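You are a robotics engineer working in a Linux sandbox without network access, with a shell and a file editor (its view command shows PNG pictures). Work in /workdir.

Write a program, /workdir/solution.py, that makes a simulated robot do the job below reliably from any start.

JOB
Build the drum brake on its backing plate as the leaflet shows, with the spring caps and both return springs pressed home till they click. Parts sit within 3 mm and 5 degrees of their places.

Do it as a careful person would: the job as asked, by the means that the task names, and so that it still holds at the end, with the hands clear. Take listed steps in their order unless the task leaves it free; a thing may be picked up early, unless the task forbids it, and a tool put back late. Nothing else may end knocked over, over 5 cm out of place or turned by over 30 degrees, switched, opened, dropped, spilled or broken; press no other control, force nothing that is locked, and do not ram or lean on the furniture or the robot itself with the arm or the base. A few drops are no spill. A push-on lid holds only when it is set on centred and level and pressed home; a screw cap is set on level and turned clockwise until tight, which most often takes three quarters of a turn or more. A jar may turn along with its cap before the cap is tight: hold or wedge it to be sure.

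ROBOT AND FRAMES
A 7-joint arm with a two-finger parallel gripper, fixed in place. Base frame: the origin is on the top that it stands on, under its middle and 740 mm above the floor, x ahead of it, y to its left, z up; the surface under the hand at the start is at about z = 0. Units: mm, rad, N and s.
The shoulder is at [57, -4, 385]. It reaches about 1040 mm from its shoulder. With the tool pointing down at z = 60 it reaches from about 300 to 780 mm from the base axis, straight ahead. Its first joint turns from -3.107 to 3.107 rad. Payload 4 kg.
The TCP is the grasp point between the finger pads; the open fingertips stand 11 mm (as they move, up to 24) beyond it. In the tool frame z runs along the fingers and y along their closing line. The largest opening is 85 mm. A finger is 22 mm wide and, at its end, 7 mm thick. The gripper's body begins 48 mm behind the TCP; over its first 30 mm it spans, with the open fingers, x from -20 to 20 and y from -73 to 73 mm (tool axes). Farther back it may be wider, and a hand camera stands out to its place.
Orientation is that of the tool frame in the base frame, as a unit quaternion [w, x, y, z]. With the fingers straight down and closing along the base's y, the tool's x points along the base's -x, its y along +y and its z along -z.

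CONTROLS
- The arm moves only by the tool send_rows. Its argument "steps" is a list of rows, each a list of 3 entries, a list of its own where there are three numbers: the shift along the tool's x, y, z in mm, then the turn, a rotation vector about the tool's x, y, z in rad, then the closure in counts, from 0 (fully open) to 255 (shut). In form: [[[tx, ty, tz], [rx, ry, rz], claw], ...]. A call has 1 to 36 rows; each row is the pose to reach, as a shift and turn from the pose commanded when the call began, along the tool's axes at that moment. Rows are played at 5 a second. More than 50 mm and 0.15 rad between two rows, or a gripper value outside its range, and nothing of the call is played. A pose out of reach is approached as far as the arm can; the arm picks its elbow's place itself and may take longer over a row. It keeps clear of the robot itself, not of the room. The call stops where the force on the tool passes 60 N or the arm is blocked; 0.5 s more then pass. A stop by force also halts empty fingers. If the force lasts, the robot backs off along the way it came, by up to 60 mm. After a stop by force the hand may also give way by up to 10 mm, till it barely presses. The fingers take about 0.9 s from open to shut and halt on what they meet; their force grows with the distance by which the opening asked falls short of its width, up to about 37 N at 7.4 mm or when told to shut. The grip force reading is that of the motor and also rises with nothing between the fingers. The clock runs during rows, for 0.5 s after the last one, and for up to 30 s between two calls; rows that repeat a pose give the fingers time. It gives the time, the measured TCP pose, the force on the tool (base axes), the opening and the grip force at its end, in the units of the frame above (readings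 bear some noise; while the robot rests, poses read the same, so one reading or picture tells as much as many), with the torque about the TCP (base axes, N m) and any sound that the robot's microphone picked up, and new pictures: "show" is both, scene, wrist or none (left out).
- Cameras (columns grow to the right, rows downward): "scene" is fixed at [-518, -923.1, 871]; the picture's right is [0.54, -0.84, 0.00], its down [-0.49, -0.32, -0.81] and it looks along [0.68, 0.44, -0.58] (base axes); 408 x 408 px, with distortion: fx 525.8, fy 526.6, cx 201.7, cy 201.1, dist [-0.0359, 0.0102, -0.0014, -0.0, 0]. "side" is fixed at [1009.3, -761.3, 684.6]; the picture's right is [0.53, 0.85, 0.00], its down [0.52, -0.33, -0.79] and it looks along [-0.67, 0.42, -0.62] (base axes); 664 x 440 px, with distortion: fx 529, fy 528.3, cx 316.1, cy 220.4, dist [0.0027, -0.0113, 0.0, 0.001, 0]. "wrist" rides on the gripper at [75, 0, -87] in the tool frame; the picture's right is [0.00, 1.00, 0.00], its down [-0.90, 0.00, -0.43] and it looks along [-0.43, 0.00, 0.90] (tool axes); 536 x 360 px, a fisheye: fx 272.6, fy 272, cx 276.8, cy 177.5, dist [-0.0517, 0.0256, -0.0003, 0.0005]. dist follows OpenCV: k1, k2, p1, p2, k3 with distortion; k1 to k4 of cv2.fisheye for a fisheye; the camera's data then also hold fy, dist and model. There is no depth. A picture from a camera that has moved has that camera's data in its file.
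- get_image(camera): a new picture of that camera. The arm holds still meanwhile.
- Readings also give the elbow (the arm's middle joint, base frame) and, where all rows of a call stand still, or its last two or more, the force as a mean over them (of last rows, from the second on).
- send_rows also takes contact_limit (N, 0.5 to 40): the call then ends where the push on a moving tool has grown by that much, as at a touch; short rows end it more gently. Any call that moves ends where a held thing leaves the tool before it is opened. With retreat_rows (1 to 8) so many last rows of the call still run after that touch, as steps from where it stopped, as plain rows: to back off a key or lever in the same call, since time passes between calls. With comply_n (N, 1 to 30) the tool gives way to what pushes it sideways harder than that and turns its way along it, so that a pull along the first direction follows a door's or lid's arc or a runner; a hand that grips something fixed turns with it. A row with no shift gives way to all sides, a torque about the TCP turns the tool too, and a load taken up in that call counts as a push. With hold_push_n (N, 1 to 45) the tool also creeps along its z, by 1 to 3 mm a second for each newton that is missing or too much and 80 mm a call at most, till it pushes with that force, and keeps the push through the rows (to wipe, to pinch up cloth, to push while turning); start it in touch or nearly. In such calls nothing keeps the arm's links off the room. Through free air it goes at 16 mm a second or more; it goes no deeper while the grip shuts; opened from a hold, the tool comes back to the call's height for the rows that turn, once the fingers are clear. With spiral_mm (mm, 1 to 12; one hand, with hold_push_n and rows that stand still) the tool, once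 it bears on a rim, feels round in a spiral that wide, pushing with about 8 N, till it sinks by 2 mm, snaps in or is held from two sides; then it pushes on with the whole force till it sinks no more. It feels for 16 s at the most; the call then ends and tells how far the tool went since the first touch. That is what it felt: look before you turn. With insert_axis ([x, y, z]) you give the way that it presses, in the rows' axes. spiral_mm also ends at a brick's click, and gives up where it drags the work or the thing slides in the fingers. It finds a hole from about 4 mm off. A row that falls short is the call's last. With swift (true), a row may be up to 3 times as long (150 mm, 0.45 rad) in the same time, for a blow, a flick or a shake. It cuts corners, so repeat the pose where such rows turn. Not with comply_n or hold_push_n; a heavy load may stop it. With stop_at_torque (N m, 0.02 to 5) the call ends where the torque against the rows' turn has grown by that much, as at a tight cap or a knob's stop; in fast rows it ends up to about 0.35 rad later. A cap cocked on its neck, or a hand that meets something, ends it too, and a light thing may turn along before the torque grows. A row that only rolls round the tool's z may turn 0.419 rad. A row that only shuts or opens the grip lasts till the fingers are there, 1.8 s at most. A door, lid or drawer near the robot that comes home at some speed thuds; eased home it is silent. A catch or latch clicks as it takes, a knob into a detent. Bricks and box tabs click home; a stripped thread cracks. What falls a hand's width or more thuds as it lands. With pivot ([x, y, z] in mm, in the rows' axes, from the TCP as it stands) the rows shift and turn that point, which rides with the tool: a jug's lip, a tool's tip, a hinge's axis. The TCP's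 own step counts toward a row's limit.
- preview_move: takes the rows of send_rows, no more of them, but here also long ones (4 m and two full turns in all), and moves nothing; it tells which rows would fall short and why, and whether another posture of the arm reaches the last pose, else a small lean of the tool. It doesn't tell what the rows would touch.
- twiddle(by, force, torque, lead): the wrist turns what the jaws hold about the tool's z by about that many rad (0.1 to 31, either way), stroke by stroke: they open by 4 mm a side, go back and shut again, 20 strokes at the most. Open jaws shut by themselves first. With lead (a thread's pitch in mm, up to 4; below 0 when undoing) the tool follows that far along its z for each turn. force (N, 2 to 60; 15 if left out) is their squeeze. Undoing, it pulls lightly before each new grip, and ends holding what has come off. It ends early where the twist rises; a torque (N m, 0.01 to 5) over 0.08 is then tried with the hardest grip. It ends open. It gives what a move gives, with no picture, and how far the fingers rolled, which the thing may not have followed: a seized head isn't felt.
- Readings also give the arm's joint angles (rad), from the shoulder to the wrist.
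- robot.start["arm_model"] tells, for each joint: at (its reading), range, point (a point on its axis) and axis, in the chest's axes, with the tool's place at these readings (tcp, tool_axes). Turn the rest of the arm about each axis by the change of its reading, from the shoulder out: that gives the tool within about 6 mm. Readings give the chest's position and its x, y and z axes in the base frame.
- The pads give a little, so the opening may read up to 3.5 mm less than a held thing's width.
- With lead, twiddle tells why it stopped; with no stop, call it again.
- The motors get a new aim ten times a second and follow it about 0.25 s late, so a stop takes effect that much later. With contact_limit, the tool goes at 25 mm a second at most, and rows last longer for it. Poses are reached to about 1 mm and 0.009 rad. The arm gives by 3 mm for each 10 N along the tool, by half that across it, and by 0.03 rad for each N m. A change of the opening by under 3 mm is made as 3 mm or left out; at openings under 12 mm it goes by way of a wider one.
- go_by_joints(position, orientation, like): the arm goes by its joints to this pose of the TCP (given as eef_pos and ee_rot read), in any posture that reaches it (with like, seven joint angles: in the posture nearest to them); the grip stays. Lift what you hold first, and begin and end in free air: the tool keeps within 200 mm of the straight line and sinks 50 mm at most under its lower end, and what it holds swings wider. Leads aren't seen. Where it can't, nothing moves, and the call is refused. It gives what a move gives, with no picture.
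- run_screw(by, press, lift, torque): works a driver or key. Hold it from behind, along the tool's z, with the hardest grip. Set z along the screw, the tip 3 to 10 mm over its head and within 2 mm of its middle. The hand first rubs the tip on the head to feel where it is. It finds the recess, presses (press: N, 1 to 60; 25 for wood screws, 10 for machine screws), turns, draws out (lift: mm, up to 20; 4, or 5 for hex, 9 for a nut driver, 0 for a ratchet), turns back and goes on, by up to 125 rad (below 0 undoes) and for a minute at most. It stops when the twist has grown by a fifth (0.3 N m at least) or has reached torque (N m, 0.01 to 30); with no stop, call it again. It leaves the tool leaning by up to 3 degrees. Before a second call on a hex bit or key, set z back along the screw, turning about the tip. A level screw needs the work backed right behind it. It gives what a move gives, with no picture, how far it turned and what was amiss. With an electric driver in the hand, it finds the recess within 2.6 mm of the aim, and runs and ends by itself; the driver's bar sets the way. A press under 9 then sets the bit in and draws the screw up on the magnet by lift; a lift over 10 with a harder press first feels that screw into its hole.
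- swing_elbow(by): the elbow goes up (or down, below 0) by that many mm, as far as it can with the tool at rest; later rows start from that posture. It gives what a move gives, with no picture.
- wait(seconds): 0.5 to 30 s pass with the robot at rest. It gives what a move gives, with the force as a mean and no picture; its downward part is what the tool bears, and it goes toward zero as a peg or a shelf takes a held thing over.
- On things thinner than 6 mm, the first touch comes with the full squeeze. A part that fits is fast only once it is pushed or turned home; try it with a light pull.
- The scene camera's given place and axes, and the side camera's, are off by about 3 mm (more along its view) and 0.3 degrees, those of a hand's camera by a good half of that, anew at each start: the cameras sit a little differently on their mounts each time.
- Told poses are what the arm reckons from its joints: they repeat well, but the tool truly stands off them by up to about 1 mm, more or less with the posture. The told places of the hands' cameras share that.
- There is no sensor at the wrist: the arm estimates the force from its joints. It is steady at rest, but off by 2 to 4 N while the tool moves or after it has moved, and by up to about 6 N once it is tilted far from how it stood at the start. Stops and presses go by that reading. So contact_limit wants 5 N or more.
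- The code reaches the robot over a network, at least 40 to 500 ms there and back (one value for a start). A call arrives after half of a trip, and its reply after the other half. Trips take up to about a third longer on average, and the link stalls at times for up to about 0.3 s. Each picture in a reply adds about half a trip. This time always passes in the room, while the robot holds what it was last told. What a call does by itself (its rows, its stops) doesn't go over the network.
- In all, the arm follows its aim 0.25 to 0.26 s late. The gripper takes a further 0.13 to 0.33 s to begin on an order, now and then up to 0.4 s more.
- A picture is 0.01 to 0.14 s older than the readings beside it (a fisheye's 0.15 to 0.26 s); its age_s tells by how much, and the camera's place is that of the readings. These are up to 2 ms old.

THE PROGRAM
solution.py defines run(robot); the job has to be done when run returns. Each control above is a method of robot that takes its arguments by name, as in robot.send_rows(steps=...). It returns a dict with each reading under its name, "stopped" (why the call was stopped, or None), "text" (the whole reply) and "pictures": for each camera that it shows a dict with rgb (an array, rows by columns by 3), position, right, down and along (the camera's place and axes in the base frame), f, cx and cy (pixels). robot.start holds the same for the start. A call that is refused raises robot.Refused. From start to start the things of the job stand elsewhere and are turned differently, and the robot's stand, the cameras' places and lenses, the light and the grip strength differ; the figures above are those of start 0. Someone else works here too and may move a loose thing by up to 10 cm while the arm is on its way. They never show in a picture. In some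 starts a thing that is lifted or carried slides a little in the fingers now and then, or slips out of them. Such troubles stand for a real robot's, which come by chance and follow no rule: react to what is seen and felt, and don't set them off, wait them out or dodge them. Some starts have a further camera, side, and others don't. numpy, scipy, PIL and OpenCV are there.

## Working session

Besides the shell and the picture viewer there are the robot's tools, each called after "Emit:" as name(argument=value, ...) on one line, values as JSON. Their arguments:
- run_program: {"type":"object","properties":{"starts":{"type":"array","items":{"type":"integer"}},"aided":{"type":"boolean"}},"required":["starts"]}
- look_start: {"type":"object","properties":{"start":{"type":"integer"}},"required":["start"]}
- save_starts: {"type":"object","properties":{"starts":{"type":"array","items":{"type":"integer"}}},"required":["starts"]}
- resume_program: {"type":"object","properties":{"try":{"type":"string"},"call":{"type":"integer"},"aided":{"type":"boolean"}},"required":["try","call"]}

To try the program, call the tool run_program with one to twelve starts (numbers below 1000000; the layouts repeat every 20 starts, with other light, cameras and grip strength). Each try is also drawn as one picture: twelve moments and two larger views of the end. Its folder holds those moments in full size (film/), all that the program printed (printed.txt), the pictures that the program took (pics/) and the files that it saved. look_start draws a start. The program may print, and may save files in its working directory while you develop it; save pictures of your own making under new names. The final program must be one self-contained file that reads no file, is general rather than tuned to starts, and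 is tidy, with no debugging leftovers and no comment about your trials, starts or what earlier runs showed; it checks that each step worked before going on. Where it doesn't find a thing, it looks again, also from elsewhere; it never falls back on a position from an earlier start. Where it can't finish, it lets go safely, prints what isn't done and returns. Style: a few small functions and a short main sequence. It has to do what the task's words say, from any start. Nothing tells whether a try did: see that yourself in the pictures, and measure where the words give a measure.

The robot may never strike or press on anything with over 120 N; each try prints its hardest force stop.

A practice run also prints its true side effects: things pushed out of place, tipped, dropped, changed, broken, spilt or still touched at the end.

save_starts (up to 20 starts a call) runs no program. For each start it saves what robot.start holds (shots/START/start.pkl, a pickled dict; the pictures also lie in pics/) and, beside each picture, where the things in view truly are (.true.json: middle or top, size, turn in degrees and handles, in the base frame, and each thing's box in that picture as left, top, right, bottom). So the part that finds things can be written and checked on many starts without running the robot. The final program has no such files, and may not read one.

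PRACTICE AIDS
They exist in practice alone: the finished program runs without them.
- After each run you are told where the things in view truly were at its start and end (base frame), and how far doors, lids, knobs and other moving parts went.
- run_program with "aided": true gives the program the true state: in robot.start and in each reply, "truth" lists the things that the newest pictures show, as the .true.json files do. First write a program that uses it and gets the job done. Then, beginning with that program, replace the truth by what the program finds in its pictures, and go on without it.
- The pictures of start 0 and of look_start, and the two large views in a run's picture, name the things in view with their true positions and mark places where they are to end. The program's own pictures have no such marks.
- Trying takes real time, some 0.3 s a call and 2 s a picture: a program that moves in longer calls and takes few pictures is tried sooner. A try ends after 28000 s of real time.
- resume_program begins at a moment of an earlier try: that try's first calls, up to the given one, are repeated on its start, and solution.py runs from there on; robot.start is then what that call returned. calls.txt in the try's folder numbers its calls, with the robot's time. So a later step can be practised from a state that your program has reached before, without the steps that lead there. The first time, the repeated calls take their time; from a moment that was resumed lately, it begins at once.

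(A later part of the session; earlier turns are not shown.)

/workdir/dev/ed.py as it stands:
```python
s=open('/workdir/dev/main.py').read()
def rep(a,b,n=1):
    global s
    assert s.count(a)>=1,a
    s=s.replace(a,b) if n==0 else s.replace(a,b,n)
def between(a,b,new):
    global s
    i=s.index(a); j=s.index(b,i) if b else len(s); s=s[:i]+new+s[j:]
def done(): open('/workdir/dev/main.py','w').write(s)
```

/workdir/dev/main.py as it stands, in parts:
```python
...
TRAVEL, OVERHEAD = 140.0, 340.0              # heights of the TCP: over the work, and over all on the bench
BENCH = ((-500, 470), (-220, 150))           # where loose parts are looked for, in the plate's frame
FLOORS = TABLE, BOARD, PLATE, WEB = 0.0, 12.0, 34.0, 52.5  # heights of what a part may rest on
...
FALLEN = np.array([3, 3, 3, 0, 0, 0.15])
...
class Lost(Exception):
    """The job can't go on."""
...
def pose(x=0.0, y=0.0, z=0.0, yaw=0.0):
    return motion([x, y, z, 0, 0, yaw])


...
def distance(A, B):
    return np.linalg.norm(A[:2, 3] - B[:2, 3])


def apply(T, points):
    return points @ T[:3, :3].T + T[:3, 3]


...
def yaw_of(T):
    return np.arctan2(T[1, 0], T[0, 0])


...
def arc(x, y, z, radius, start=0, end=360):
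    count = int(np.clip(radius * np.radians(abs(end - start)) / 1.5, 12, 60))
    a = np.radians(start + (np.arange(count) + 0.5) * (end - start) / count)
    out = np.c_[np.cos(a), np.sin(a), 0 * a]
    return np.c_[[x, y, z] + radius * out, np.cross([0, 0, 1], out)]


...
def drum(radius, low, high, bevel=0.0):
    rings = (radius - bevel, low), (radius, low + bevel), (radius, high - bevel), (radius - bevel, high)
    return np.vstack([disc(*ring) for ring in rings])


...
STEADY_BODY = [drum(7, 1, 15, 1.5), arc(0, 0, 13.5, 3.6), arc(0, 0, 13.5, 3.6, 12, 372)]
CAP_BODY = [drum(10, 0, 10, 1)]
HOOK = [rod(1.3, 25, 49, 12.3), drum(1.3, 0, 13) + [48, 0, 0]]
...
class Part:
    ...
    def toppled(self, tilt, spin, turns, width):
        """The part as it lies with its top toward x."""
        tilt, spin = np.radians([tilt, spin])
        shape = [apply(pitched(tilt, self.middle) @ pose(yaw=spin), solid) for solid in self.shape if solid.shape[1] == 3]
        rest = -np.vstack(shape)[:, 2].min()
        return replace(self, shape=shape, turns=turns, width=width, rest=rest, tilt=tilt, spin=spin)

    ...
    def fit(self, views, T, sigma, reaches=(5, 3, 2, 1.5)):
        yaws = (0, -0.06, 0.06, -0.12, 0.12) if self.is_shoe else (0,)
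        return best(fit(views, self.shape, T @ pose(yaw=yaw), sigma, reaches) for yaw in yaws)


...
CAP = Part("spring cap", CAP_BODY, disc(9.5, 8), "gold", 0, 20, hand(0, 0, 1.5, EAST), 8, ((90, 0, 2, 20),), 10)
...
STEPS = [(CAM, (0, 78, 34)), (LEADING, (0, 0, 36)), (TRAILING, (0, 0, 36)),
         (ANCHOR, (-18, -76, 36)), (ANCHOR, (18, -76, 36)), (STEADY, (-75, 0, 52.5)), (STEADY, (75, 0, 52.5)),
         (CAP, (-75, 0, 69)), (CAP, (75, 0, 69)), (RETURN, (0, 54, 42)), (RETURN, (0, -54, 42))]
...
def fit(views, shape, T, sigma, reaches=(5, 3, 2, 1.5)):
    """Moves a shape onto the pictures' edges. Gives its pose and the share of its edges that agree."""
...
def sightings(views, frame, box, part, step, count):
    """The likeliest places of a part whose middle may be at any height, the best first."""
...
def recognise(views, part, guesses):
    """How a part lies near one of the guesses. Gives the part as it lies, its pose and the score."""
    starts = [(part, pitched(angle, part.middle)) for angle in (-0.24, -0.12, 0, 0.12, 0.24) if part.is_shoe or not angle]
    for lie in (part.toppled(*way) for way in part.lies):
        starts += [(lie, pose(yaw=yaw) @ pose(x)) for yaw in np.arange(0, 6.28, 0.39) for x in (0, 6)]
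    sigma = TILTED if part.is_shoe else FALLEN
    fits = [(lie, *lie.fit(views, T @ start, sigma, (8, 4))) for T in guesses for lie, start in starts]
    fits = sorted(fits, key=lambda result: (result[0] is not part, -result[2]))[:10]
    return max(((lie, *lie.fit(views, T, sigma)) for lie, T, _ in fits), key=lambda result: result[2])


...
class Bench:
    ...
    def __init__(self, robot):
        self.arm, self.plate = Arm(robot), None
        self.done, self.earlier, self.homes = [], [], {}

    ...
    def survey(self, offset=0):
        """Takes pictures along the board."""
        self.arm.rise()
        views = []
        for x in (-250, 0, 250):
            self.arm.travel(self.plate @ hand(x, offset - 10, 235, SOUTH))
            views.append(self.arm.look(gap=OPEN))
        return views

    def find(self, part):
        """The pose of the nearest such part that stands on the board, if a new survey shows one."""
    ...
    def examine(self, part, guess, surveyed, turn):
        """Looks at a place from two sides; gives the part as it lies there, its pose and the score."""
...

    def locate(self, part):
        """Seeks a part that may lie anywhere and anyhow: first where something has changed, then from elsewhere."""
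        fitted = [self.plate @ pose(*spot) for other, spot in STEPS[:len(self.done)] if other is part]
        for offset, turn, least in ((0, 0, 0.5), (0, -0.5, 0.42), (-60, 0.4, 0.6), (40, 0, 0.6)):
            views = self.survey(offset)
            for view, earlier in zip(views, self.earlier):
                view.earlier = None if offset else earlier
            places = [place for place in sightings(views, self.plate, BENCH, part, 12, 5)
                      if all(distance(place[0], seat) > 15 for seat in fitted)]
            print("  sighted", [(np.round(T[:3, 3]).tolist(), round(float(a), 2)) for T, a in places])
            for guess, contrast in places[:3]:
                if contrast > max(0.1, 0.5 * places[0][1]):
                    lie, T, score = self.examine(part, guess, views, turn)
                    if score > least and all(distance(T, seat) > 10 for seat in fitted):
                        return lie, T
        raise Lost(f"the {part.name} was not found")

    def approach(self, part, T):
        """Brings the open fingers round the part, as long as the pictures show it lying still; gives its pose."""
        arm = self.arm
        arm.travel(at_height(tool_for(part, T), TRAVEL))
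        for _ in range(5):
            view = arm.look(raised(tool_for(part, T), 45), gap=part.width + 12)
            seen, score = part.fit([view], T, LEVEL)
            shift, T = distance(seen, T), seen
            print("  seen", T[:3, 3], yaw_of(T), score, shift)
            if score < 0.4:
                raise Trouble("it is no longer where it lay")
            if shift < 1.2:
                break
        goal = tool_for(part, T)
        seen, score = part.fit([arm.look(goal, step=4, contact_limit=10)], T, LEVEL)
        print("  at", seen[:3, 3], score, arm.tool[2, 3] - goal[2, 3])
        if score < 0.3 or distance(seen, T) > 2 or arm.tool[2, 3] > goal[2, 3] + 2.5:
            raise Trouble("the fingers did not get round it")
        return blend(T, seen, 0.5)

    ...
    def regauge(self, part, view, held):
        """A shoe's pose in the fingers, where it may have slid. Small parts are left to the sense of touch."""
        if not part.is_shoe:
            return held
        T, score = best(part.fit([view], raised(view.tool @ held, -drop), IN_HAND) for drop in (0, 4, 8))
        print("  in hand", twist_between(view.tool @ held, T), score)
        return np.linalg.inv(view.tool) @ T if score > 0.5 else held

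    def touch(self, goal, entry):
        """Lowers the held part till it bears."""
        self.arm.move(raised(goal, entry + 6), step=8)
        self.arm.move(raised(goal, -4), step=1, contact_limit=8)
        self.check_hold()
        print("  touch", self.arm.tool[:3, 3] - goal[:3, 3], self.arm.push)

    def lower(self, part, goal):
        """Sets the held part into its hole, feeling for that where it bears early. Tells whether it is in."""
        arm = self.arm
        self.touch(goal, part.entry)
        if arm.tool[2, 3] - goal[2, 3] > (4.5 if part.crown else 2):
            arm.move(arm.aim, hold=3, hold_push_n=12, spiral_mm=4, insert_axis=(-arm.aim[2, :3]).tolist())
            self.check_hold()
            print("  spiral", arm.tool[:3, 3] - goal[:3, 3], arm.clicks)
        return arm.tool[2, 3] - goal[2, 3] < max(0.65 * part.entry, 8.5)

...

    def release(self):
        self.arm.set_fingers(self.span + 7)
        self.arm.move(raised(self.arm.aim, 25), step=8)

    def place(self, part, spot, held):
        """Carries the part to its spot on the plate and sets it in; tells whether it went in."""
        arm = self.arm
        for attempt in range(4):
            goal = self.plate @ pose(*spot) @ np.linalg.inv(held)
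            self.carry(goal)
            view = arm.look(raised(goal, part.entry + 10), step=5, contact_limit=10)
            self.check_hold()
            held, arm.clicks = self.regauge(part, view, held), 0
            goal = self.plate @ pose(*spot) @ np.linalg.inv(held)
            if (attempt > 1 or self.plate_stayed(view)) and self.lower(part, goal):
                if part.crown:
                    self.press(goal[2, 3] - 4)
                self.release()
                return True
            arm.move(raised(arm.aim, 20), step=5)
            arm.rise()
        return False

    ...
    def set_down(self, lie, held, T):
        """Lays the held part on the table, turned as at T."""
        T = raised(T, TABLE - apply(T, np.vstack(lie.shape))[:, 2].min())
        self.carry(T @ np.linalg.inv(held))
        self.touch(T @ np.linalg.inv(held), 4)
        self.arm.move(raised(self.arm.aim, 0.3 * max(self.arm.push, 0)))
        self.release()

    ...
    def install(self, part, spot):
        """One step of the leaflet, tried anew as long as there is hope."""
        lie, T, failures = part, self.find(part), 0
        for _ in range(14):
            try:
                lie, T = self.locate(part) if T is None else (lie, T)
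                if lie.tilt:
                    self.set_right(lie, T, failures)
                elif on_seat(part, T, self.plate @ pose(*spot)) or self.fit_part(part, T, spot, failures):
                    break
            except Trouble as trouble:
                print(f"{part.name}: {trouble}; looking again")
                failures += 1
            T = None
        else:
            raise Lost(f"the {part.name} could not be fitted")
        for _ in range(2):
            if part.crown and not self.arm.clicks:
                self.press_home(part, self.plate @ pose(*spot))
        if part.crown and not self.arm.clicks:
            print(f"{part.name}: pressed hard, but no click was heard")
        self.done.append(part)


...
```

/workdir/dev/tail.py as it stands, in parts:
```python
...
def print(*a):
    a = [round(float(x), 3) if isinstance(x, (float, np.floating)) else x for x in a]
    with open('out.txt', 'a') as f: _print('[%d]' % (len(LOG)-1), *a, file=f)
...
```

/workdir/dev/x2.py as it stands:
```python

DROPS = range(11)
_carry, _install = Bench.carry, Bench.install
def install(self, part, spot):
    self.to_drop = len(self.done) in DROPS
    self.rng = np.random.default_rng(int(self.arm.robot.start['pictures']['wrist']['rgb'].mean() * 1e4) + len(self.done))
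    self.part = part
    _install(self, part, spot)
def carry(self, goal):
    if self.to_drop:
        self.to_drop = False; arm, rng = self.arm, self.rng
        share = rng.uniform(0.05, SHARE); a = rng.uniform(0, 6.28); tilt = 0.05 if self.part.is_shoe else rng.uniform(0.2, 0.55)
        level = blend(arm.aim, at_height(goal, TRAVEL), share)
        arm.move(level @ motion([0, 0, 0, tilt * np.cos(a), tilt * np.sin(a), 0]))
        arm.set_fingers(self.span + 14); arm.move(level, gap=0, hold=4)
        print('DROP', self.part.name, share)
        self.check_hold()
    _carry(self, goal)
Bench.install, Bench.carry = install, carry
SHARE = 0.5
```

View /workdir/pics/a0.png

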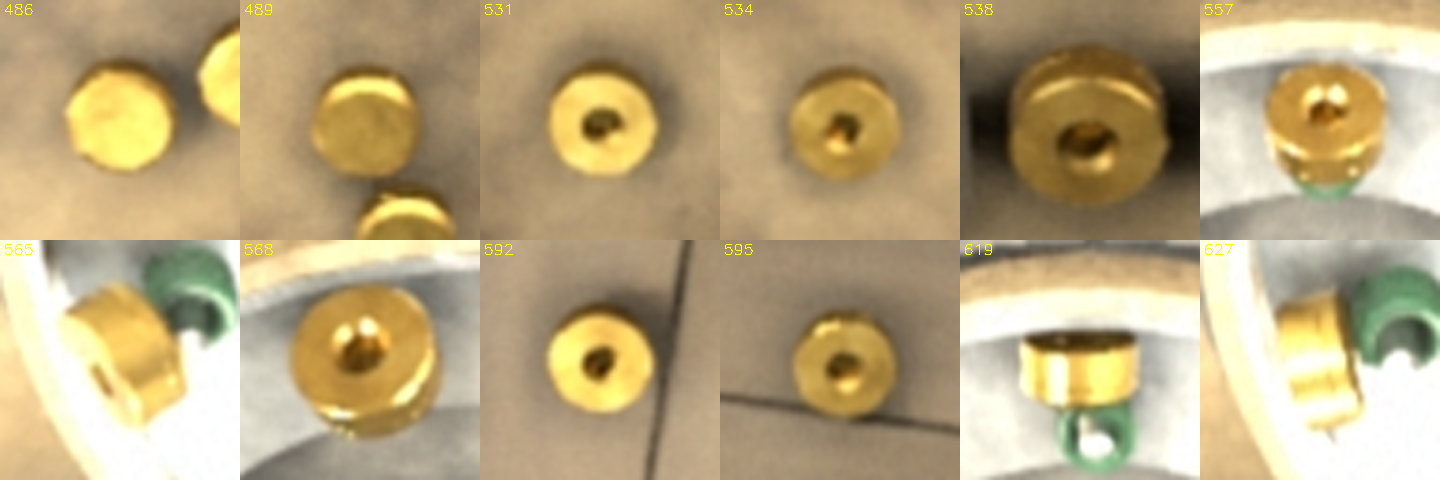

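```bash
cd /workdir/dev; python - <<'E'
from ed import *
rep("BENCH = ((-500, 470)","BENCH = ((-530, 470)")
rep("CAP_BODY = [drum(10, 0, 10, 1)]","CAP_BODY, CAP_HOLE = [drum(10, 0, 10, 1)], [arc(0, 0, 10, 3.7)]")
rep('''    return max(((lie, *lie.fit(views, T, sigma)) for lie, T, _ in fits), key=lambda result: result[2])
''','''    lie, T, score = max(((lie, *lie.fit(views, T, sigma)) for lie, T, _ in fits), key=lambda result: result[2])
    if lie is CAP:
        print("  hole", fit(views, CAP_HOLE, T, FALLEN / 6, (2, 1.5))[1])
    if lie is CAP and fit(views, CAP_HOLE, T, FALLEN / 6, (2, 1.5))[1] > 0.6:
        lie = CAP.toppled(180, 0, 0, CAP.width)
    return lie, T, score
''')
rep("for x in (-250, 0, 250):","for x in (-320, -20, 250):")
rep("self.done, self.earlier, self.homes = [], [], {}","self.done, self.earlier, self.homes, self.left, self.span = [], [], {}, None, 0.0")
between("    def locate(self, part):","    def approach(self",'''    def leads(self, part, fitted):
        """Places to examine, with the score that convinces there: where the part was let go, where something has
        changed, and what shows from elsewhere."""
        left, self.left = self.left, None
        if left is not None:
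            yield left, [], 0, 0.5
        for offset, turn in ((0, 0), (0, -0.5), (-60, 0.4)):
            views = self.survey(offset)
            for view, earlier in zip(views, self.earlier):
                view.earlier = None if offset else earlier
            places = [(T, contrast) for T, contrast in sightings(views, self.plate, BENCH, part, 12, 5)
                      if all(distance(T, seat) > 15 for seat in fitted)]
            print("  sighted", [(np.round(T[:3, 3]).tolist(), round(float(a), 2)) for T, a in places])
            for T, contrast in places[:3]:
                if contrast > max(0.1, 0.5 * places[0][1]):
                    yield T, views, turn, 0.45 if contrast > 0.3 and not offset else 0.58

    def locate(self, part):
        """Seeks a part that may lie anywhere and anyhow; gives it as it lies, and its pose."""
        fitted = [self.plate @ pose(*spot) for other, spot in STEPS[:len(self.done)] if other is part]
        for guess, surveyed, turn, least in self.leads(part, fitted):
            lie, T, score = self.examine(part, guess, surveyed, turn)
            if score > least and all(distance(T, seat) > 10 for seat in fitted):
                return lie, T
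        raise Lost(f"the {part.name} was not found")

''')
rep("return arm.tool[2, 3] - goal[2, 3] < max(0.65 * part.entry, 8.5)","return arm.clicks or arm.tool[2, 3] - goal[2, 3] < min(0.55 * part.entry, 8.5)")
rep('''    def release(self):
''','''    def release(self, part, held):
        T = self.arm.tool @ held
        self.left = pose(*apply(T, part.middle), yaw_of(T)) @ pose(*-part.middle)
''')
rep('''                self.release()
                return True''','''                self.release(part, held)
                return True''')
rep('''        self.lower(part, goal)
        self.release()''','''        self.lower(part, goal)
        self.release(part, held)''')
rep('''max(self.arm.push, 0)))
        self.release()''','''max(self.arm.push, 0)))
        self.release(lie, held)''')
rep("lie, T, failures = part, self.find(part), 0","lie, T, failures, self.left = part, self.find(part), 0, None")
rep("            held, arm.clicks = self.regauge(part, view, held), 0\n","            held = self.regauge(part, view, held)\n")
rep("        self.touch(goal, part.entry)\n","        arm.clicks = 0\n        self.touch(goal, part.entry)\n")
done()
E
sed -i 's/^DROPS = .*/DROPS = [.3, .15, .15, .3, .3, .3, .3, .3, .3, .7, .7]/; s/^SHARE = .*/SHARE = 0.85/' x2.py
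python - <<'E'
s=open('x2.py').read()
s=s.replace("    self.to_drop = len(self.done) in DROPS\n","").replace("    self.part = part\n","    self.part = part; self.to_drop = self.rng.uniform() < DROPS[len(self.done)]\n")
open('x2.py','w').write(s)
E
cat > rep.sh <<'E'
#!/bin/bash
# rep.sh pattern : short account of the runs
for d in $(ls -dv /workdir/runs/$1); do echo "## $(basename $d)"; grep -E 'DROP|examined|again|Stopped|STOP|no click|calls|hole|spiral' $d/out.txt | sed -E 's/examined \[[^]]*\] \[[^]]*\]/ex/; s/; looking again//; s/ +/ /g' | cut -c1-${2:-130}; tail -3 $d/printed.txt | grep -E 'Error|line'; done
E
chmod +x rep.sh; cd ..; cat dev/main.py dev/tail.py dev/x2.py > solution.py; python -c "import solution"
```

```text
(no output)
```

Emit:
run_program(starts=[28,29,30,31,32,33], aided=true)

```text
start 28: the program ran to its end; ended at 1805 s after 517 calls; force stops 0; side effects: none; picture: runs/014_start28/film.png
truly, at the start (base frame, mm): brake cam middle [310.0, 625.0, 30.0], turned 90.0 degrees; leading brakeshoe middle [402.0, 129.0, 27.0], turned 90.0 degrees; anchor pin middle [370.0, 600.0, 26.0], turned 90.0 degrees; steady spring middle [310.0, 40.0, 20.0], turned 90.0 degrees; trailing brakeshoe middle [403.0, 511.0, 27.0], turned 90.0 degrees; anchor pin middle [370.0, 652.0, 26.0], turned 90.0 degrees; steady spring middle [310.0, -12.0, 20.0], turned 90.0 degrees; spring cap middle [367.0, 40.0, 17.0], turned 90.0 degrees; return spring middle [472.0, 15.0, 25.0], turned 180.0 degrees; spring cap middle [367.0, -12.0, 17.0], turned 90.0 degrees; return spring middle [472.0, 625.0, 25.0], turned 180.0 degrees; backing plate middle [395.0, 320.0, 47.0], turned 90.0 degrees; brake board middle [405.0, 320.0, 12.0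], turned 90.0 degrees; brake leaflet middle [130.0, 385.0, 133.0], turned 86.0 degrees
truly, at the end (base frame, mm): brake cam middle [317.0, 321.0, 53.0], turned 89.0 degrees; leading brakeshoe middle [393.0, 268.0, 51.0], turned 90.0 degrees; anchor pin middle [471.0, 302.0, 50.0], turned 144.0 degrees; steady spring middle [394.0, 396.0, 61.0], turned 90.0 degrees; trailing brakeshoe middle [393.0, 373.0, 51.0], turned 90.0 degrees; anchor pin middle [472.0, 339.0, 50.0], turned 90.0 degrees; steady spring middle [396.0, 245.0, 61.0], turned 92.0 degrees; spring cap middle [395.0, 395.0, 74.0], turned 90.0 degrees; return spring middle [341.0, 320.0, 54.0], turned 90.0 degrees; spring cap middle [395.0, 245.0, 74.0], turned 91.0 degrees; return spring middle [449.0, 320.0, 54.0], turned -90.0 degrees; backing plate middle [395.0, 320.0, 47.0], turned 90.0 degrees; brake board middle [405.0, 320.0, 12.0], turned 90.0 degrees; brake leaflet middle [130.0, 385.0, 133.0], turned 86.0 degrees

start 29: the program ran to its end; ended at 594 s after 213 calls; force stops 0; side effects: none; picture: runs/014_start29/film.png
truly, at the start (base frame, mm): brake cam middle [675.0, -260.0, 30.0], turned 0.0 degrees; leading brakeshoe middle [179.0, -352.0, 27.0], turned 0.0 degrees; anchor pin middle [650.0, -320.0, 26.0], turned 0.0 degrees; steady spring middle [90.0, -260.0, 20.0], turned 0.0 degrees; trailing brakeshoe middle [560.0, -353.0, 27.0], turned 0.0 degrees; anchor pin middle [702.0, -320.0, 26.0], turned 0.0 degrees; steady spring middle [38.0, -260.0, 20.0], turned 0.0 degrees; spring cap middle [90.0, -317.0, 17.0], turned 0.0 degrees; return spring middle [65.0, -422.0, 25.0], turned 90.0 degrees; spring cap middle [38.0, -317.0, 17.0],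 turned 0.0 degrees; return spring middle [675.0, -422.0, 25.0], turned 90.0 degrees; brake leaflet middle [445.0, -57.0, 133.0], turned -8.0 degrees
truly, at the end (base frame, mm): brake cam middle [370.0, -267.0, 53.0], turned 0.0 degrees; leading brakeshoe middle [317.0, -343.0, 51.0], turned 0.0 degrees; anchor pin middle [352.0, -421.0, 50.0], turned 2.0 degrees; steady spring middle [350.0, -277.0, 41.0], turned -126.0 degrees; trailing brakeshoe middle [423.0, -342.0, 51.0], turned 0.0 degrees; anchor pin middle [388.0, -421.0, 50.0], turned 0.0 degrees; steady spring middle [295.0, -346.0, 61.0], turned -1.0 degrees; spring cap middle [90.0, -317.0, 17.0], turned 0.0 degrees; return spring middle [65.0, -422.0, 25.0], turned 90.0 degrees; spring cap middle [38.0, -317.0, 17.0], turned 0.0 degrees; return spring middle [675.0, -422.0, 25.0], turned 90.0 degrees

start 30: the program ran to its end; ended at 1596 s after 514 calls; force stops 0; side effects: none; picture: runs/014_start30/film.png
truly, at the start (base frame, mm): brake cam middle [675.0, -260.0, 30.0], turned 0.0 degrees; leading brakeshoe middle [179.0, -352.0, 27.0], turned 0.0 degrees; anchor pin middle [650.0, -320.0, 26.0], turned 0.0 degrees; steady spring middle [90.0, -260.0, 20.0], turned 0.0 degrees; trailing brakeshoe middle [560.0, -353.0, 27.0], turned 0.0 degrees; anchor pin middle [702.0, -320.0, 26.0], turned 0.0 degrees; steady spring middle [38.0, -260.0, 20.0], turned 0.0 degrees; spring cap middle [90.0, -317.0, 17.0], turned 0.0 degrees; return spring middle [65.0, -422.0, 25.0], turned 90.0 degrees; spring cap middle [38.0, -317.0, 17.0], turned 0.0 degrees; return spring middle [675.0, -422.0, 25.0], turned 90.0 degrees; backing plate middle [370.0, -345.0, 47.0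], turned 0.0 degrees; brake leaflet middle [439.0, -71.0, 133.0], turned 7.0 degrees; brake board middle [370.0, -355.0, 12.0], turned 0.0 degrees
truly, at the end (base frame, mm): brake cam middle [370.0, -267.0, 53.0], turned -179.0 degrees; leading brakeshoe middle [317.0, -343.0, 51.0], turned 0.0 degrees; anchor pin middle [352.0, -421.0, 50.0], turned 1.0 degrees; steady spring middle [444.0, -346.0, 61.0], turned 94.0 degrees; trailing brakeshoe middle [422.0, -343.0, 51.0], turned 0.0 degrees; anchor pin middle [388.0, -421.0, 50.0], turned 1.0 degrees; steady spring middle [294.0, -345.0, 61.0], turned 15.0 degrees; spring cap middle [299.0, -325.0, 58.0], turned 2.0 degrees; return spring middle [65.0, -422.0, 25.0], turned 90.0 degrees; spring cap middle [295.0, -345.0, 74.0], turned 9.0 degrees; return spring middle [675.0, -422.0, 25.0], turned 90.0 degrees; backing plate middle [370.0, -345.0, 47.0], turned 0.0 degrees; brake board middle [370.0, -355.0, 12.0], turned 0.0 degrees; brake leaflet middle [439.0, -71.0, 133.0], turned 7.0 degrees

start 31: the program ran to its end; ended at 1819 s after 573 calls; force stops 0; side effects: none; picture: runs/014_start31/film.png
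truly, at the start (base frame, mm): brake cam middle [675.0, -260.0, 30.0], turned 0.0 degrees; leading brakeshoe middle [179.0, -352.0, 27.0], turned 0.0 degrees; anchor pin middle [650.0, -320.0, 26.0], turned 0.0 degrees; steady spring middle [90.0, -260.0, 20.0], turned 0.0 degrees; trailing brakeshoe middle [560.0, -353.0, 27.0], turned 0.0 degrees; anchor pin middle [702.0, -320.0, 26.0], turned 0.0 degrees; steady spring middle [38.0, -260.0, 20.0], turned 0.0 degrees; spring cap middle [90.0, -317.0, 17.0], turned 0.0 degrees; return spring middle [65.0, -422.0, 25.0], turned 90.0 degrees; spring cap middle [38.0, -317.0, 17.0], turned 0.0 degrees; return spring middle [675.0, -422.0, 25.0], turned 90.0 degrees; brake leaflet middle [433.0, -80.0, 133.0], turned 6.0 degrees; backing plate middle [370.0, -345.0, 47.0], turned 0.0 degrees; brake board middle [370.0, -355.0, 12.0], turned 0.0 degrees
truly, at the end (base frame, mm): brake cam middle [370.0, -267.0, 53.0], turned 179.0 degrees; leading brakeshoe middle [318.0, -342.0, 51.0], turned 0.0 degrees; anchor pin middle [352.0, -421.0, 50.0], turned -16.0 degrees; steady spring middle [446.0, -345.0, 61.0], turned -52.0 degrees; trailing brakeshoe middle [423.0, -343.0, 51.0], turned 0.0 degrees; anchor pin middle [388.0, -421.0, 50.0], turned 0.0 degrees; steady spring middle [295.0, -345.0, 61.0], turned -1.0 degrees; spring cap middle [445.0, -345.0, 74.0], turned -13.0 degrees; return spring middle [370.0, -291.0, 54.0], turned -180.0 degrees; spring cap middle [295.0, -345.0, 74.0], turned 0.0 degrees; return spring middle [370.0, -399.0, 54.0], turned -180.0 degrees; backing plate middle [370.0, -345.0, 47.0], turned 0.0 degrees; brake board middle [370.0, -355.0, 12.0], turned 0.0 degrees; brake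 leaflet middle [433.0, -80.0, 133.0], turned 6.0 degrees

start 32: the program ran to its end; ended at 1724 s after 455 calls; force stops 0; side effects: none; picture: runs/014_start32/film.png
truly, at the start (base frame, mm): brake cam middle [675.0, -260.0, 30.0], turned 0.0 degrees; leading brakeshoe middle [179.0, -352.0, 27.0], turned 0.0 degrees; anchor pin middle [650.0, -320.0, 26.0], turned 0.0 degrees; steady spring middle [90.0, -260.0, 20.0], turned 0.0 degrees; trailing brakeshoe middle [560.0, -353.0, 27.0], turned 0.0 degrees; anchor pin middle [702.0, -320.0, 26.0], turned 0.0 degrees; steady spring middle [38.0, -260.0, 20.0], turned 0.0 degrees; spring cap middle [90.0, -317.0, 17.0], turned 0.0 degrees; return spring middle [65.0, -422.0, 25.0], turned 90.0 degrees; spring cap middle [38.0, -317.0, 17.0], turned 0.0 degrees; return spring middle [675.0, -422.0, 25.0], turned 90.0 degrees; backing plate middle [370.0, -345.0, 47.0], turned 0.0 degrees; brake board middle [370.0, -355.0, 12.0], turned 0.0 degrees; brake leaflet middle [489.0, -79.0, 133.0], turned 1.0 degrees
truly, at the end (base frame, mm): brake cam middle [370.0, -267.0, 53.0], turned 0.0 degrees; leading brakeshoe middle [318.0, -343.0, 51.0], turned 0.0 degrees; anchor pin middle [352.0, -422.0, 50.0], turned 0.0 degrees; steady spring middle [445.0, -345.0, 61.0], turned 0.0 degrees; trailing brakeshoe middle [423.0, -343.0, 51.0], turned 0.0 degrees; anchor pin middle [388.0, -421.0, 50.0], turned 0.0 degrees; steady spring middle [296.0, -345.0, 61.0], turned 0.0 degrees; spring cap middle [445.0, -345.0, 74.0], turned -5.0 degrees; return spring middle [239.0, -316.0, 17.0], turned 62.0 degrees; spring cap middle [295.0, -345.0, 74.0], turned 0.0 degrees; return spring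 middle [675.0, -422.0, 25.0], turned 90.0 degrees; backing plate middle [370.0, -345.0, 47.0], turned 0.0 degrees; brake board middle [370.0, -355.0, 12.0], turned 0.0 degrees; brake leaflet middle [489.0, -79.0, 133.0], turned 1.0 degrees

start 33: the program ran to its end; ended at 2125 s after 658 calls; force stops 0; side effects: none; picture: runs/014_start33/film.png
truly, at the start (base frame, mm): brake cam middle [310.0, 625.0, 30.0], turned 90.0 degrees; leading brakeshoe middle [402.0, 129.0, 27.0], turned 90.0 degrees; anchor pin middle [370.0, 600.0, 26.0], turned 90.0 degrees; steady spring middle [310.0, 40.0, 20.0], turned 90.0 degrees; trailing brakeshoe middle [403.0, 511.0, 27.0], turned 90.0 degrees; anchor pin middle [370.0, 652.0, 26.0], turned 90.0 degrees; steady spring middle [310.0, -12.0, 20.0], turned 90.0 degrees; spring cap middle [367.0, 40.0, 17.0], turned 90.0 degrees; return spring middle [472.0, 15.0, 25.0], turned 180.0 degrees; spring cap middle [367.0, -12.0, 17.0], turned 90.0 degrees; return spring middle [472.0, 625.0, 25.0], turned 180.0 degrees; backing plate middle [395.0, 320.0, 47.0], turned 90.0 degrees; brake board middle [405.0, 320.0, 12.0], turned 90.0 degrees; brake leaflet middle [103.0, 361.0, 133.0], turned 92.0 degrees
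truly, at the end (base frame, mm): brake cam middle [318.0, 320.0, 53.0], turned 89.0 degrees; leading brakeshoe middle [393.0, 268.0, 51.0], turned 90.0 degrees; anchor pin middle [471.0, 303.0, 50.0], turned 102.0 degrees; steady spring middle [395.0, 395.0, 61.0], turned 88.0 degrees; trailing brakeshoe middle [392.0, 373.0, 51.0], turned 90.0 degrees; anchor pin middle [471.0, 339.0, 50.0], turned 91.0 degrees; steady spring middle [396.0, 245.0, 61.0], turned 149.0 degrees; spring cap middle [395.0, 395.0, 74.0], turned -40.0 degrees; return spring middle [341.0, 320.0, 54.0], turned -90.0 degrees; spring cap middle [395.0, 245.0, 74.0], turned 90.0 degrees; return spring middle [449.0, 320.0, 54.0], turned 90.0 degrees; backing plate middle [395.0, 320.0, 47.0], turned 90.0 degrees; brake board middle [405.0, 320.0, 12.0], turned 90.0 degrees; brake leaflet middle [103.0, 361.0, 133.0], turned 92.0 degrees
```

```bash
cd /workdir; dev/rep.sh '014*'
```

```text
## 014_start28
[44] DROP leading shoe 0.575
[44] leading shoe: it slipped out of the fingers
[54] ex 0.256 0.0 [400.27 263.8 33.62] 1.566 0.796
[56] leading shoe: it is no longer where it lay
[67] ex 0.487 0.0 [369.02 180.43 10.84] 1.416 0.931
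[117] DROP anchor pin 0.585
[117] anchor pin: it slipped out of the fingers
[129] ex 0.475 77.0 [450.5 452.64 0.28] 1.19 0.804
[148] ex 0.395 77.0 [ 416.46 -113.17 -12.4 ] 1.858 0.708
[167] ex 0.42 0.0 [ 416.3 -113.48 -1.75] 2.172 0.74
[256] DROP spring cap 0.489
[256] spring cap: it slipped out of the fingers
[268] hole 0.0
[268] ex 0.929 0.0 [373.97 119.43 10.6 ] 1.378 0.895
[323] DROP return spring 0.693
[323] return spring: it slipped out of the fingers
[335] ex 0.806 79.0 [344.86 167.57 0.41] 1.742 0.95
[354] ex 0.837 99.0 [ 415.73 -112.88 -13.49] 1.933 0.927
[373] ex 0.842 79.0 [ 415.21 -111.51 -11.47] 1.932 0.959
[390] ex 0.852 0.0 [472.88 16.41 12.68] 3.138 0.917
[426] DROP return spring 0.327
[426] return spring: it slipped out of the fingers
[438] ex 0.826 179.0 [484.86 541.54 1.76] 0.953 0.916
[457] ex 0.853 79.0 [406.98 -93.22 -11.62] -1.201 0.979
[476] ex 0.835 79.0 [ 415.77 -112.65 -12.1 ] 1.935 0.942
[493] ex 0.862 0.0 [472.97 15.77 12.12] 3.134 0.908
[517] calls 518 real 2870.287 cpu 358.711
## 014_start29
[144] DROP steady spring 0.784
[144] steady spring: it slipped out of the fingers
[156] ex 0.218 90.0 [ 358.51 -284.92 37.49] -2.496 0.357
[162] ex 0.099 90.0 [ 347.71 -274.84 25.54] 1.831 0.303
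[174] ex 0.204 90.0 [ 359.09 -287.17 40.37] 2.194 0.38
[180] ex 0.159 90.0 [ 354.19 -274.07 37.31] 0.816 0.271
[186] ex 0.255 90.0 [ 349.65 -275.7 32.51] 2.206 0.431
[198] ex 0.823 90.0 [ 295.17 -345.98 53.67] 0.453 0.65
[204] ex 0.246 90.0 [-190.33 -265.37 33.72] -0.478 0.282
[210] ex 0.046 90.0 [-157.65 -241.62 58.4 ] 3.079 0.218
[210] Stopped: the steady spring was not found. Not fitted: steady spring, spring cap, spring cap, return spring, return spring
[213] calls 214 real 797.228 cpu 62.829
## 014_start30
[24] DROP brake cam 0.425
[24] brake cam: it slipped out of the fingers
[36] ex 0.705 104.0 [ 553.54 -222.34 -6.54] 1.425 0.843
[55] ex 0.663 104.0 [ -63.57 -364.83 -20.02] 0.334 0.813
[73] ex 0.64 0.0 [ -62.99 -364.47 -0.85] -2.828 0.854
[202] DROP steady spring 0.309
[202] steady spring: it slipped out of the fingers
[214] ex 0.935 90.0 [ 196.71 -309.65 10.65] 2.168 0.774
[233] ex 0.916 90.0 [ -63.44 -361.05 -0.95] 0.376 0.729
[252] ex 0.967 0.0 [ -63.55 -365.64 -0.03] 1.642 0.862
[304] DROP spring cap 0.585
[304] spring cap: it slipped out of the fingers
[316] hole 0.1
[316] ex 0.599 0.0 [ 300.23 -323.97 50.94] -0.064 0.719
[319] spring cap: the fingers did not get round it
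[332] hole 0.1
[332] ex 0.588 0.0 [ 300. -324.25 51.31] 0.533 0.75
[335] spring cap: the fingers did not get round it
[348] hole 0.133
[348] ex 0.596 0.0 [ 300.11 -324.41 51.53] 0.581 0.75
[351] spring cap: the fingers did not get round it
[364] hole 0.133
[364] ex 0.598 0.0 [ 299.98 -324.04 51.17] 0.654 0.76
[367] spring cap: the fingers did not get round it
[380] hole 0.1
[380] ex 0.594 0.0 [ 300.24 -324.32 51.87] 0.155 0.688
[383] spring cap: the fingers did not get round it
[396] hole 0.133
[396] ex 0.605 0.0 [ 300.06 -324.47 51.77] 0.514 0.76
[399] spring cap: the fingers did not get round it
[412] hole 0.167
[412] ex 0.582 0.0 [ 300.2 -324.15 51.06] -0.031 0.708
[415] spring cap: the fingers did not get round it
[428] hole 0.1
[428] ex 0.596 0.0 [ 299.98 -324.39 51.62] 1.06 0.76
[431] spring cap: the fingers did not get round it
[444] hole 0.1
[444] ex 0.599 0.0 [ 300.19 -324.18 51.52] 0.252 0.708
[447] spring cap: the fingers did not get round it
[460] hole 0.133
[460] ex 0.592 0.0 [ 300.29 -324.29 51.36] -0.108 0.719
[463] spring cap: the fingers did not get round it
[476] hole 0.1
[476] ex 0.593 0.0 [ 300.05 -323.92 51.21] 0.18 0.75
[479] spring cap: the fingers did not get round it
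[492] hole 0.133
[492] ex 0.582 0.0 [ 300.05 -324.35 51.48] 0.547 0.781
[495] spring cap: the fingers did not get round it
[508] hole 0.1
[508] ex 0.595 0.0 [ 300.15 -324.34 51.33] 0.827 0.75
[511] spring cap: the fingers did not get round it
[511] Stopped: the spring cap could not be fitted. Not fitted: spring cap, return spring, return spring
[514] calls 515 real 2382.551 cpu 165.422
## 014_start31
[21] STOP ['move:467', 'rise:483', 'pick:664', 'fit_part:805', 'install:819', 'install:904'] stopped in row 4: the held thing left
[21] brake cam: it slipped out of the fingers
[33] ex 0.584 104.0 [ 646.01 -252.71 -4.06] 2.736 0.583
[42] DROP brake cam 0.693
[42] brake cam: it slipped out of the fingers
[54] ex 0.635 104.0 [ 245.71 -334.55 -6.12] 1.49 0.75
[73] ex 0.596 104.0 [ -65.3 -364.79 -18.67] 0.353 0.772
[91] ex 0.552 0.0 [ -63.77 -364.51 0.14] -2.794 0.702
[120] DROP leading shoe 0.213
[120] leading shoe: it slipped out of the fingers
[130] ex 0.451 0.0 [ 259.42 -353.23 11.12] 0.021 0.9
[239] DROP steady spring 0.379
[239] steady spring: it slipped out of the fingers
[251] ex 0.87 90.0 [ 222.87 -292.46 9.18] -3.059 0.871
[254] steady spring: the fingers did not get round it
[267] ex 0.873 90.0 [ 222.71 -292.33 8.78] -3.032 0.852
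[286] ex 0.927 90.0 [ -63.58 -368.57 0.14] -2.741 0.707
[304] ex 0.924 0.0 [ -65.88 -365.14 1.23] 3.039 0.879
[379] DROP return spring 0.301
[379] return spring: it slipped out of the fingers
[391] ex 0.856 79.0 [ 193.74 -396.16 1.47] 2.966 0.996
[410] ex 0.844 79.0 [ -65.61 -363.6 -11.02] 0.358 0.932
[427] ex 0.882 0.0 [ 64.1 -421.68 13.9 ] 1.577 0.879
[463] DROP return spring 0.235
[463] return spring: it slipped out of the fingers
[475] ex 0.839 99.0 [ 645.01 -446.83 -1.97] 2.781 0.962
[494] ex 0.854 99.0 [ -63.74 -363.71 -11.08] 0.358 0.93
[513] ex 0.859 99.0 [ -62.04 -363.8 -9.95] 0.355 0.939
[532] ex 0.853 79.0 [ -65.71 -365.91 -11. ] 0.349 0.941
[549] ex 0.883 0.0 [ 63.99 -421.38 13.68] 1.576 0.892
[573] calls 574 real 2901.159 cpu 335.236
## 014_start32
[57] trailing shoe: it is no longer where it lay
[68] ex 0.736 0.0 [ 505.63 -298.12 12.18] -0.01 0.998
[200] DROP spring cap 0.302
[200] spring cap: it slipped out of the fingers
[212] hole 0.067
[212] ex 0.578 0.0 [ 205.42 -318.83 11.38] -0.157 0.921
[244] DROP return spring 0.651
[244] return spring: it slipped out of the fingers
[256] ex 0.776 79.0 [ 243.79 -318.09 0.92] -0.494 0.922
[259] return spring: the fingers did not get round it
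[272] ex 0.784 79.0 [ 243.84 -318.13 1.84] -0.497 0.95
[275] return spring: the fingers did not get round it
[288] ex 0.768 79.0 [ 244.02 -318.05 0.81] -0.494 0.946
[291] return spring: the fingers did not get round it
[304] ex 0.763 79.0 [ 244.03 -317.93 1.46] -0.49 0.942
[307] return spring: the fingers did not get round it
[320] ex 0.776 79.0 [ 243.93 -317.99 1.34] -0.492 0.935
[323] return spring: the fingers did not get round it
[336] ex 0.761 79.0 [ 243.95 -318.04 0.83] -0.493 0.934
[339] return spring: the fingers did not get round it
[352] ex 0.768 79.0 [ 243.92 -317.88 0.91] -0.494 0.938
[355] return spring: the fingers did not get round it
[368] ex 0.781 79.0 [ 243.95 -318.17 1.3 ] -0.494 0.957
[371] return spring: the fingers did not get round it
[384] ex 0.765 79.0 [ 243.91 -317.8 1.39] -0.49 0.946
[387] return spring: the fingers did not get round it
[400] ex 0.759 79.0 [ 244.01 -317.99 1.03] -0.494 0.934
[402] return spring: it is no longer where it lay
[415] ex 0.755 79.0 [ 243.88 -318.1 0.46] -0.495 0.934
[418] return spring: the fingers did not get round it
[431] ex 0.763 79.0 [ 244.04 -317.99 1.01] -0.494 0.943
[434] return spring: the fingers did not get round it
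[447] ex 0.763 79.0 [ 243.99 -318.12 0.93] -0.495 0.938
[452] return spring: the fingers did not get round it
[452] Stopped: the return spring could not be fitted. Not fitted: return spring, return spring
[455] calls 456 real 2796.364 cpu 454.459
## 014_start33
[44] DROP leading shoe 0.278
[44] leading shoe: it slipped out of the fingers
[54] ex 0.58 0.0 [397.54 214.3 11.4 ] 1.585 0.919
[83] DROP trailing shoe 0.447
[83] trailing shoe: it slipped out of the fingers
[93] ex 0.77 0.0 [395.93 390.79 25.73] 1.486 0.998
[162] DROP steady spring 0.605
[162] steady spring: it slipped out of the fingers
[174] ex 0.942 0.0 [366.67 157.5 12.49] 1.663 0.941
[176] steady spring: it is no longer where it lay
[189] ex 0.948 0.0 [311.47 105.47 13.22] 1.512 0.932
[239] DROP spring cap 0.701
[239] spring cap: it slipped out of the fingers
[251] hole 0.0
[251] ex 0.888 0.0 [384.03 163.66 11.31] 1.593 0.947
[281] STOP ['move:467', 'carry:673', 'carry:914', 'place:721', 'fit_part:806', 'install:819', 'install:904'] stopped in row 9: the
[281] spring cap: it slipped out of the fingers
[293] hole 0.833
[293] ex 0.891 180.0 [373.77 114.26 13.28] 1.263 0.947
[312] hole 0.867
[312] ex 0.938 180.0 [ 415.05 -116. 1.78] 1.97 0.889
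[330] ex 0.634 90.0 [ 409.81 -114.31 4.93] -1.3 0.923
[337] spring cap: it slipped out of the fingers
[338] STOP ['travel:477', 'survey:572', 'leads:610', 'locate:623', 'install:816', 'install:904'] the held thing left the tool; the
[349] hole 0.9
[349] ex 0.885 180.0 [429.43 -89.65 3.47] 1.452 0.736
[368] hole 0.867
[368] ex 0.935 180.0 [ 416.2 -114.68 1.84] 2.036 0.764
[374] STOP ['move:467', 'rise:483', 'pick:664', 'stand_up:768', 'set_right:780', 'install:818', 'install:904'] stopped in row 4: t
[374] spring cap: it slipped out of the fingers
[387] hole 0.5
[387] ex 0.891 0.0 [ 418.67 -113.76 5.48] 1.632 0.792
[392] STOP ['move:467', 'set_fingers:486', 'pick:653', 'fit_part:805', 'install:819', 'install:904'] stopped in row 3: the held th
[393] spring cap: the grip is not right
[406] hole 0.833
[406] ex 0.875 180.0 [ 430.04 -122.18 2.64] 1.783 0.889
[424] ex 0.577 90.0 [ 416.02 -113.87 8.08] 1.866 0.742
[432] STOP ['move:467', 'carry:673', 'carry:914', 'set_down:745', 'stand_up:772', 'set_right:780', 'install:818', 'install:904'] s
[432] spring cap: it slipped out of the fingers
[444] hole 0.033
[444] ex 0.899 0.0 [ 483.08 -168.12 0.3 ] 1.663 0.875
[474] STOP ['move:467', 'carry:910', 'place:721', 'fit_part:806', 'install:819', 'install:904'] stopped in row 5: the held thing l
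[476] DROP return spring 0.719
[476] return spring: it slipped out of the fingers
[488] ex 0.837 79.0 [458.36 108.99 1.1 ] -1.88 0.989
[507] ex 0.832 79.0 [ 414.38 -115.66 -10.46] 1.927 0.947
[524] ex 0.835 0.0 [471.79 14.09 13.68] -3.14 0.885
[561] DROP return spring 0.781
[561] return spring: it slipped out of the fingers
[573] ex 0.78 159.0 [457.97 383.17 55.36] -2.873 0.627
[593] ex 0.827 79.0 [ 415.33 -111.67 -10.58] -1.237 0.967
[612] ex 0.831 79.0 [ 414.72 -115.46 -9.95] 1.926 0.942
[620] STOP ['move:467', 'touch:686', 'lower:695', 'put_back:739', 'stand_up:770', 'set_right:780', 'install:818', 'install:904'] s
[621] STOP ['move:467', 'touch:687', 'lower:695', 'put_back:739', 'stand_up:770', 'set_right:780', 'install:818', 'install:904'] s
[621] return spring: it slipped out of the fingers
[634] ex 0.817 0.0 [471.24 14.41 13.15] -3.141 0.894
[658] calls 659 real 3375.946 cpu 375.314
```

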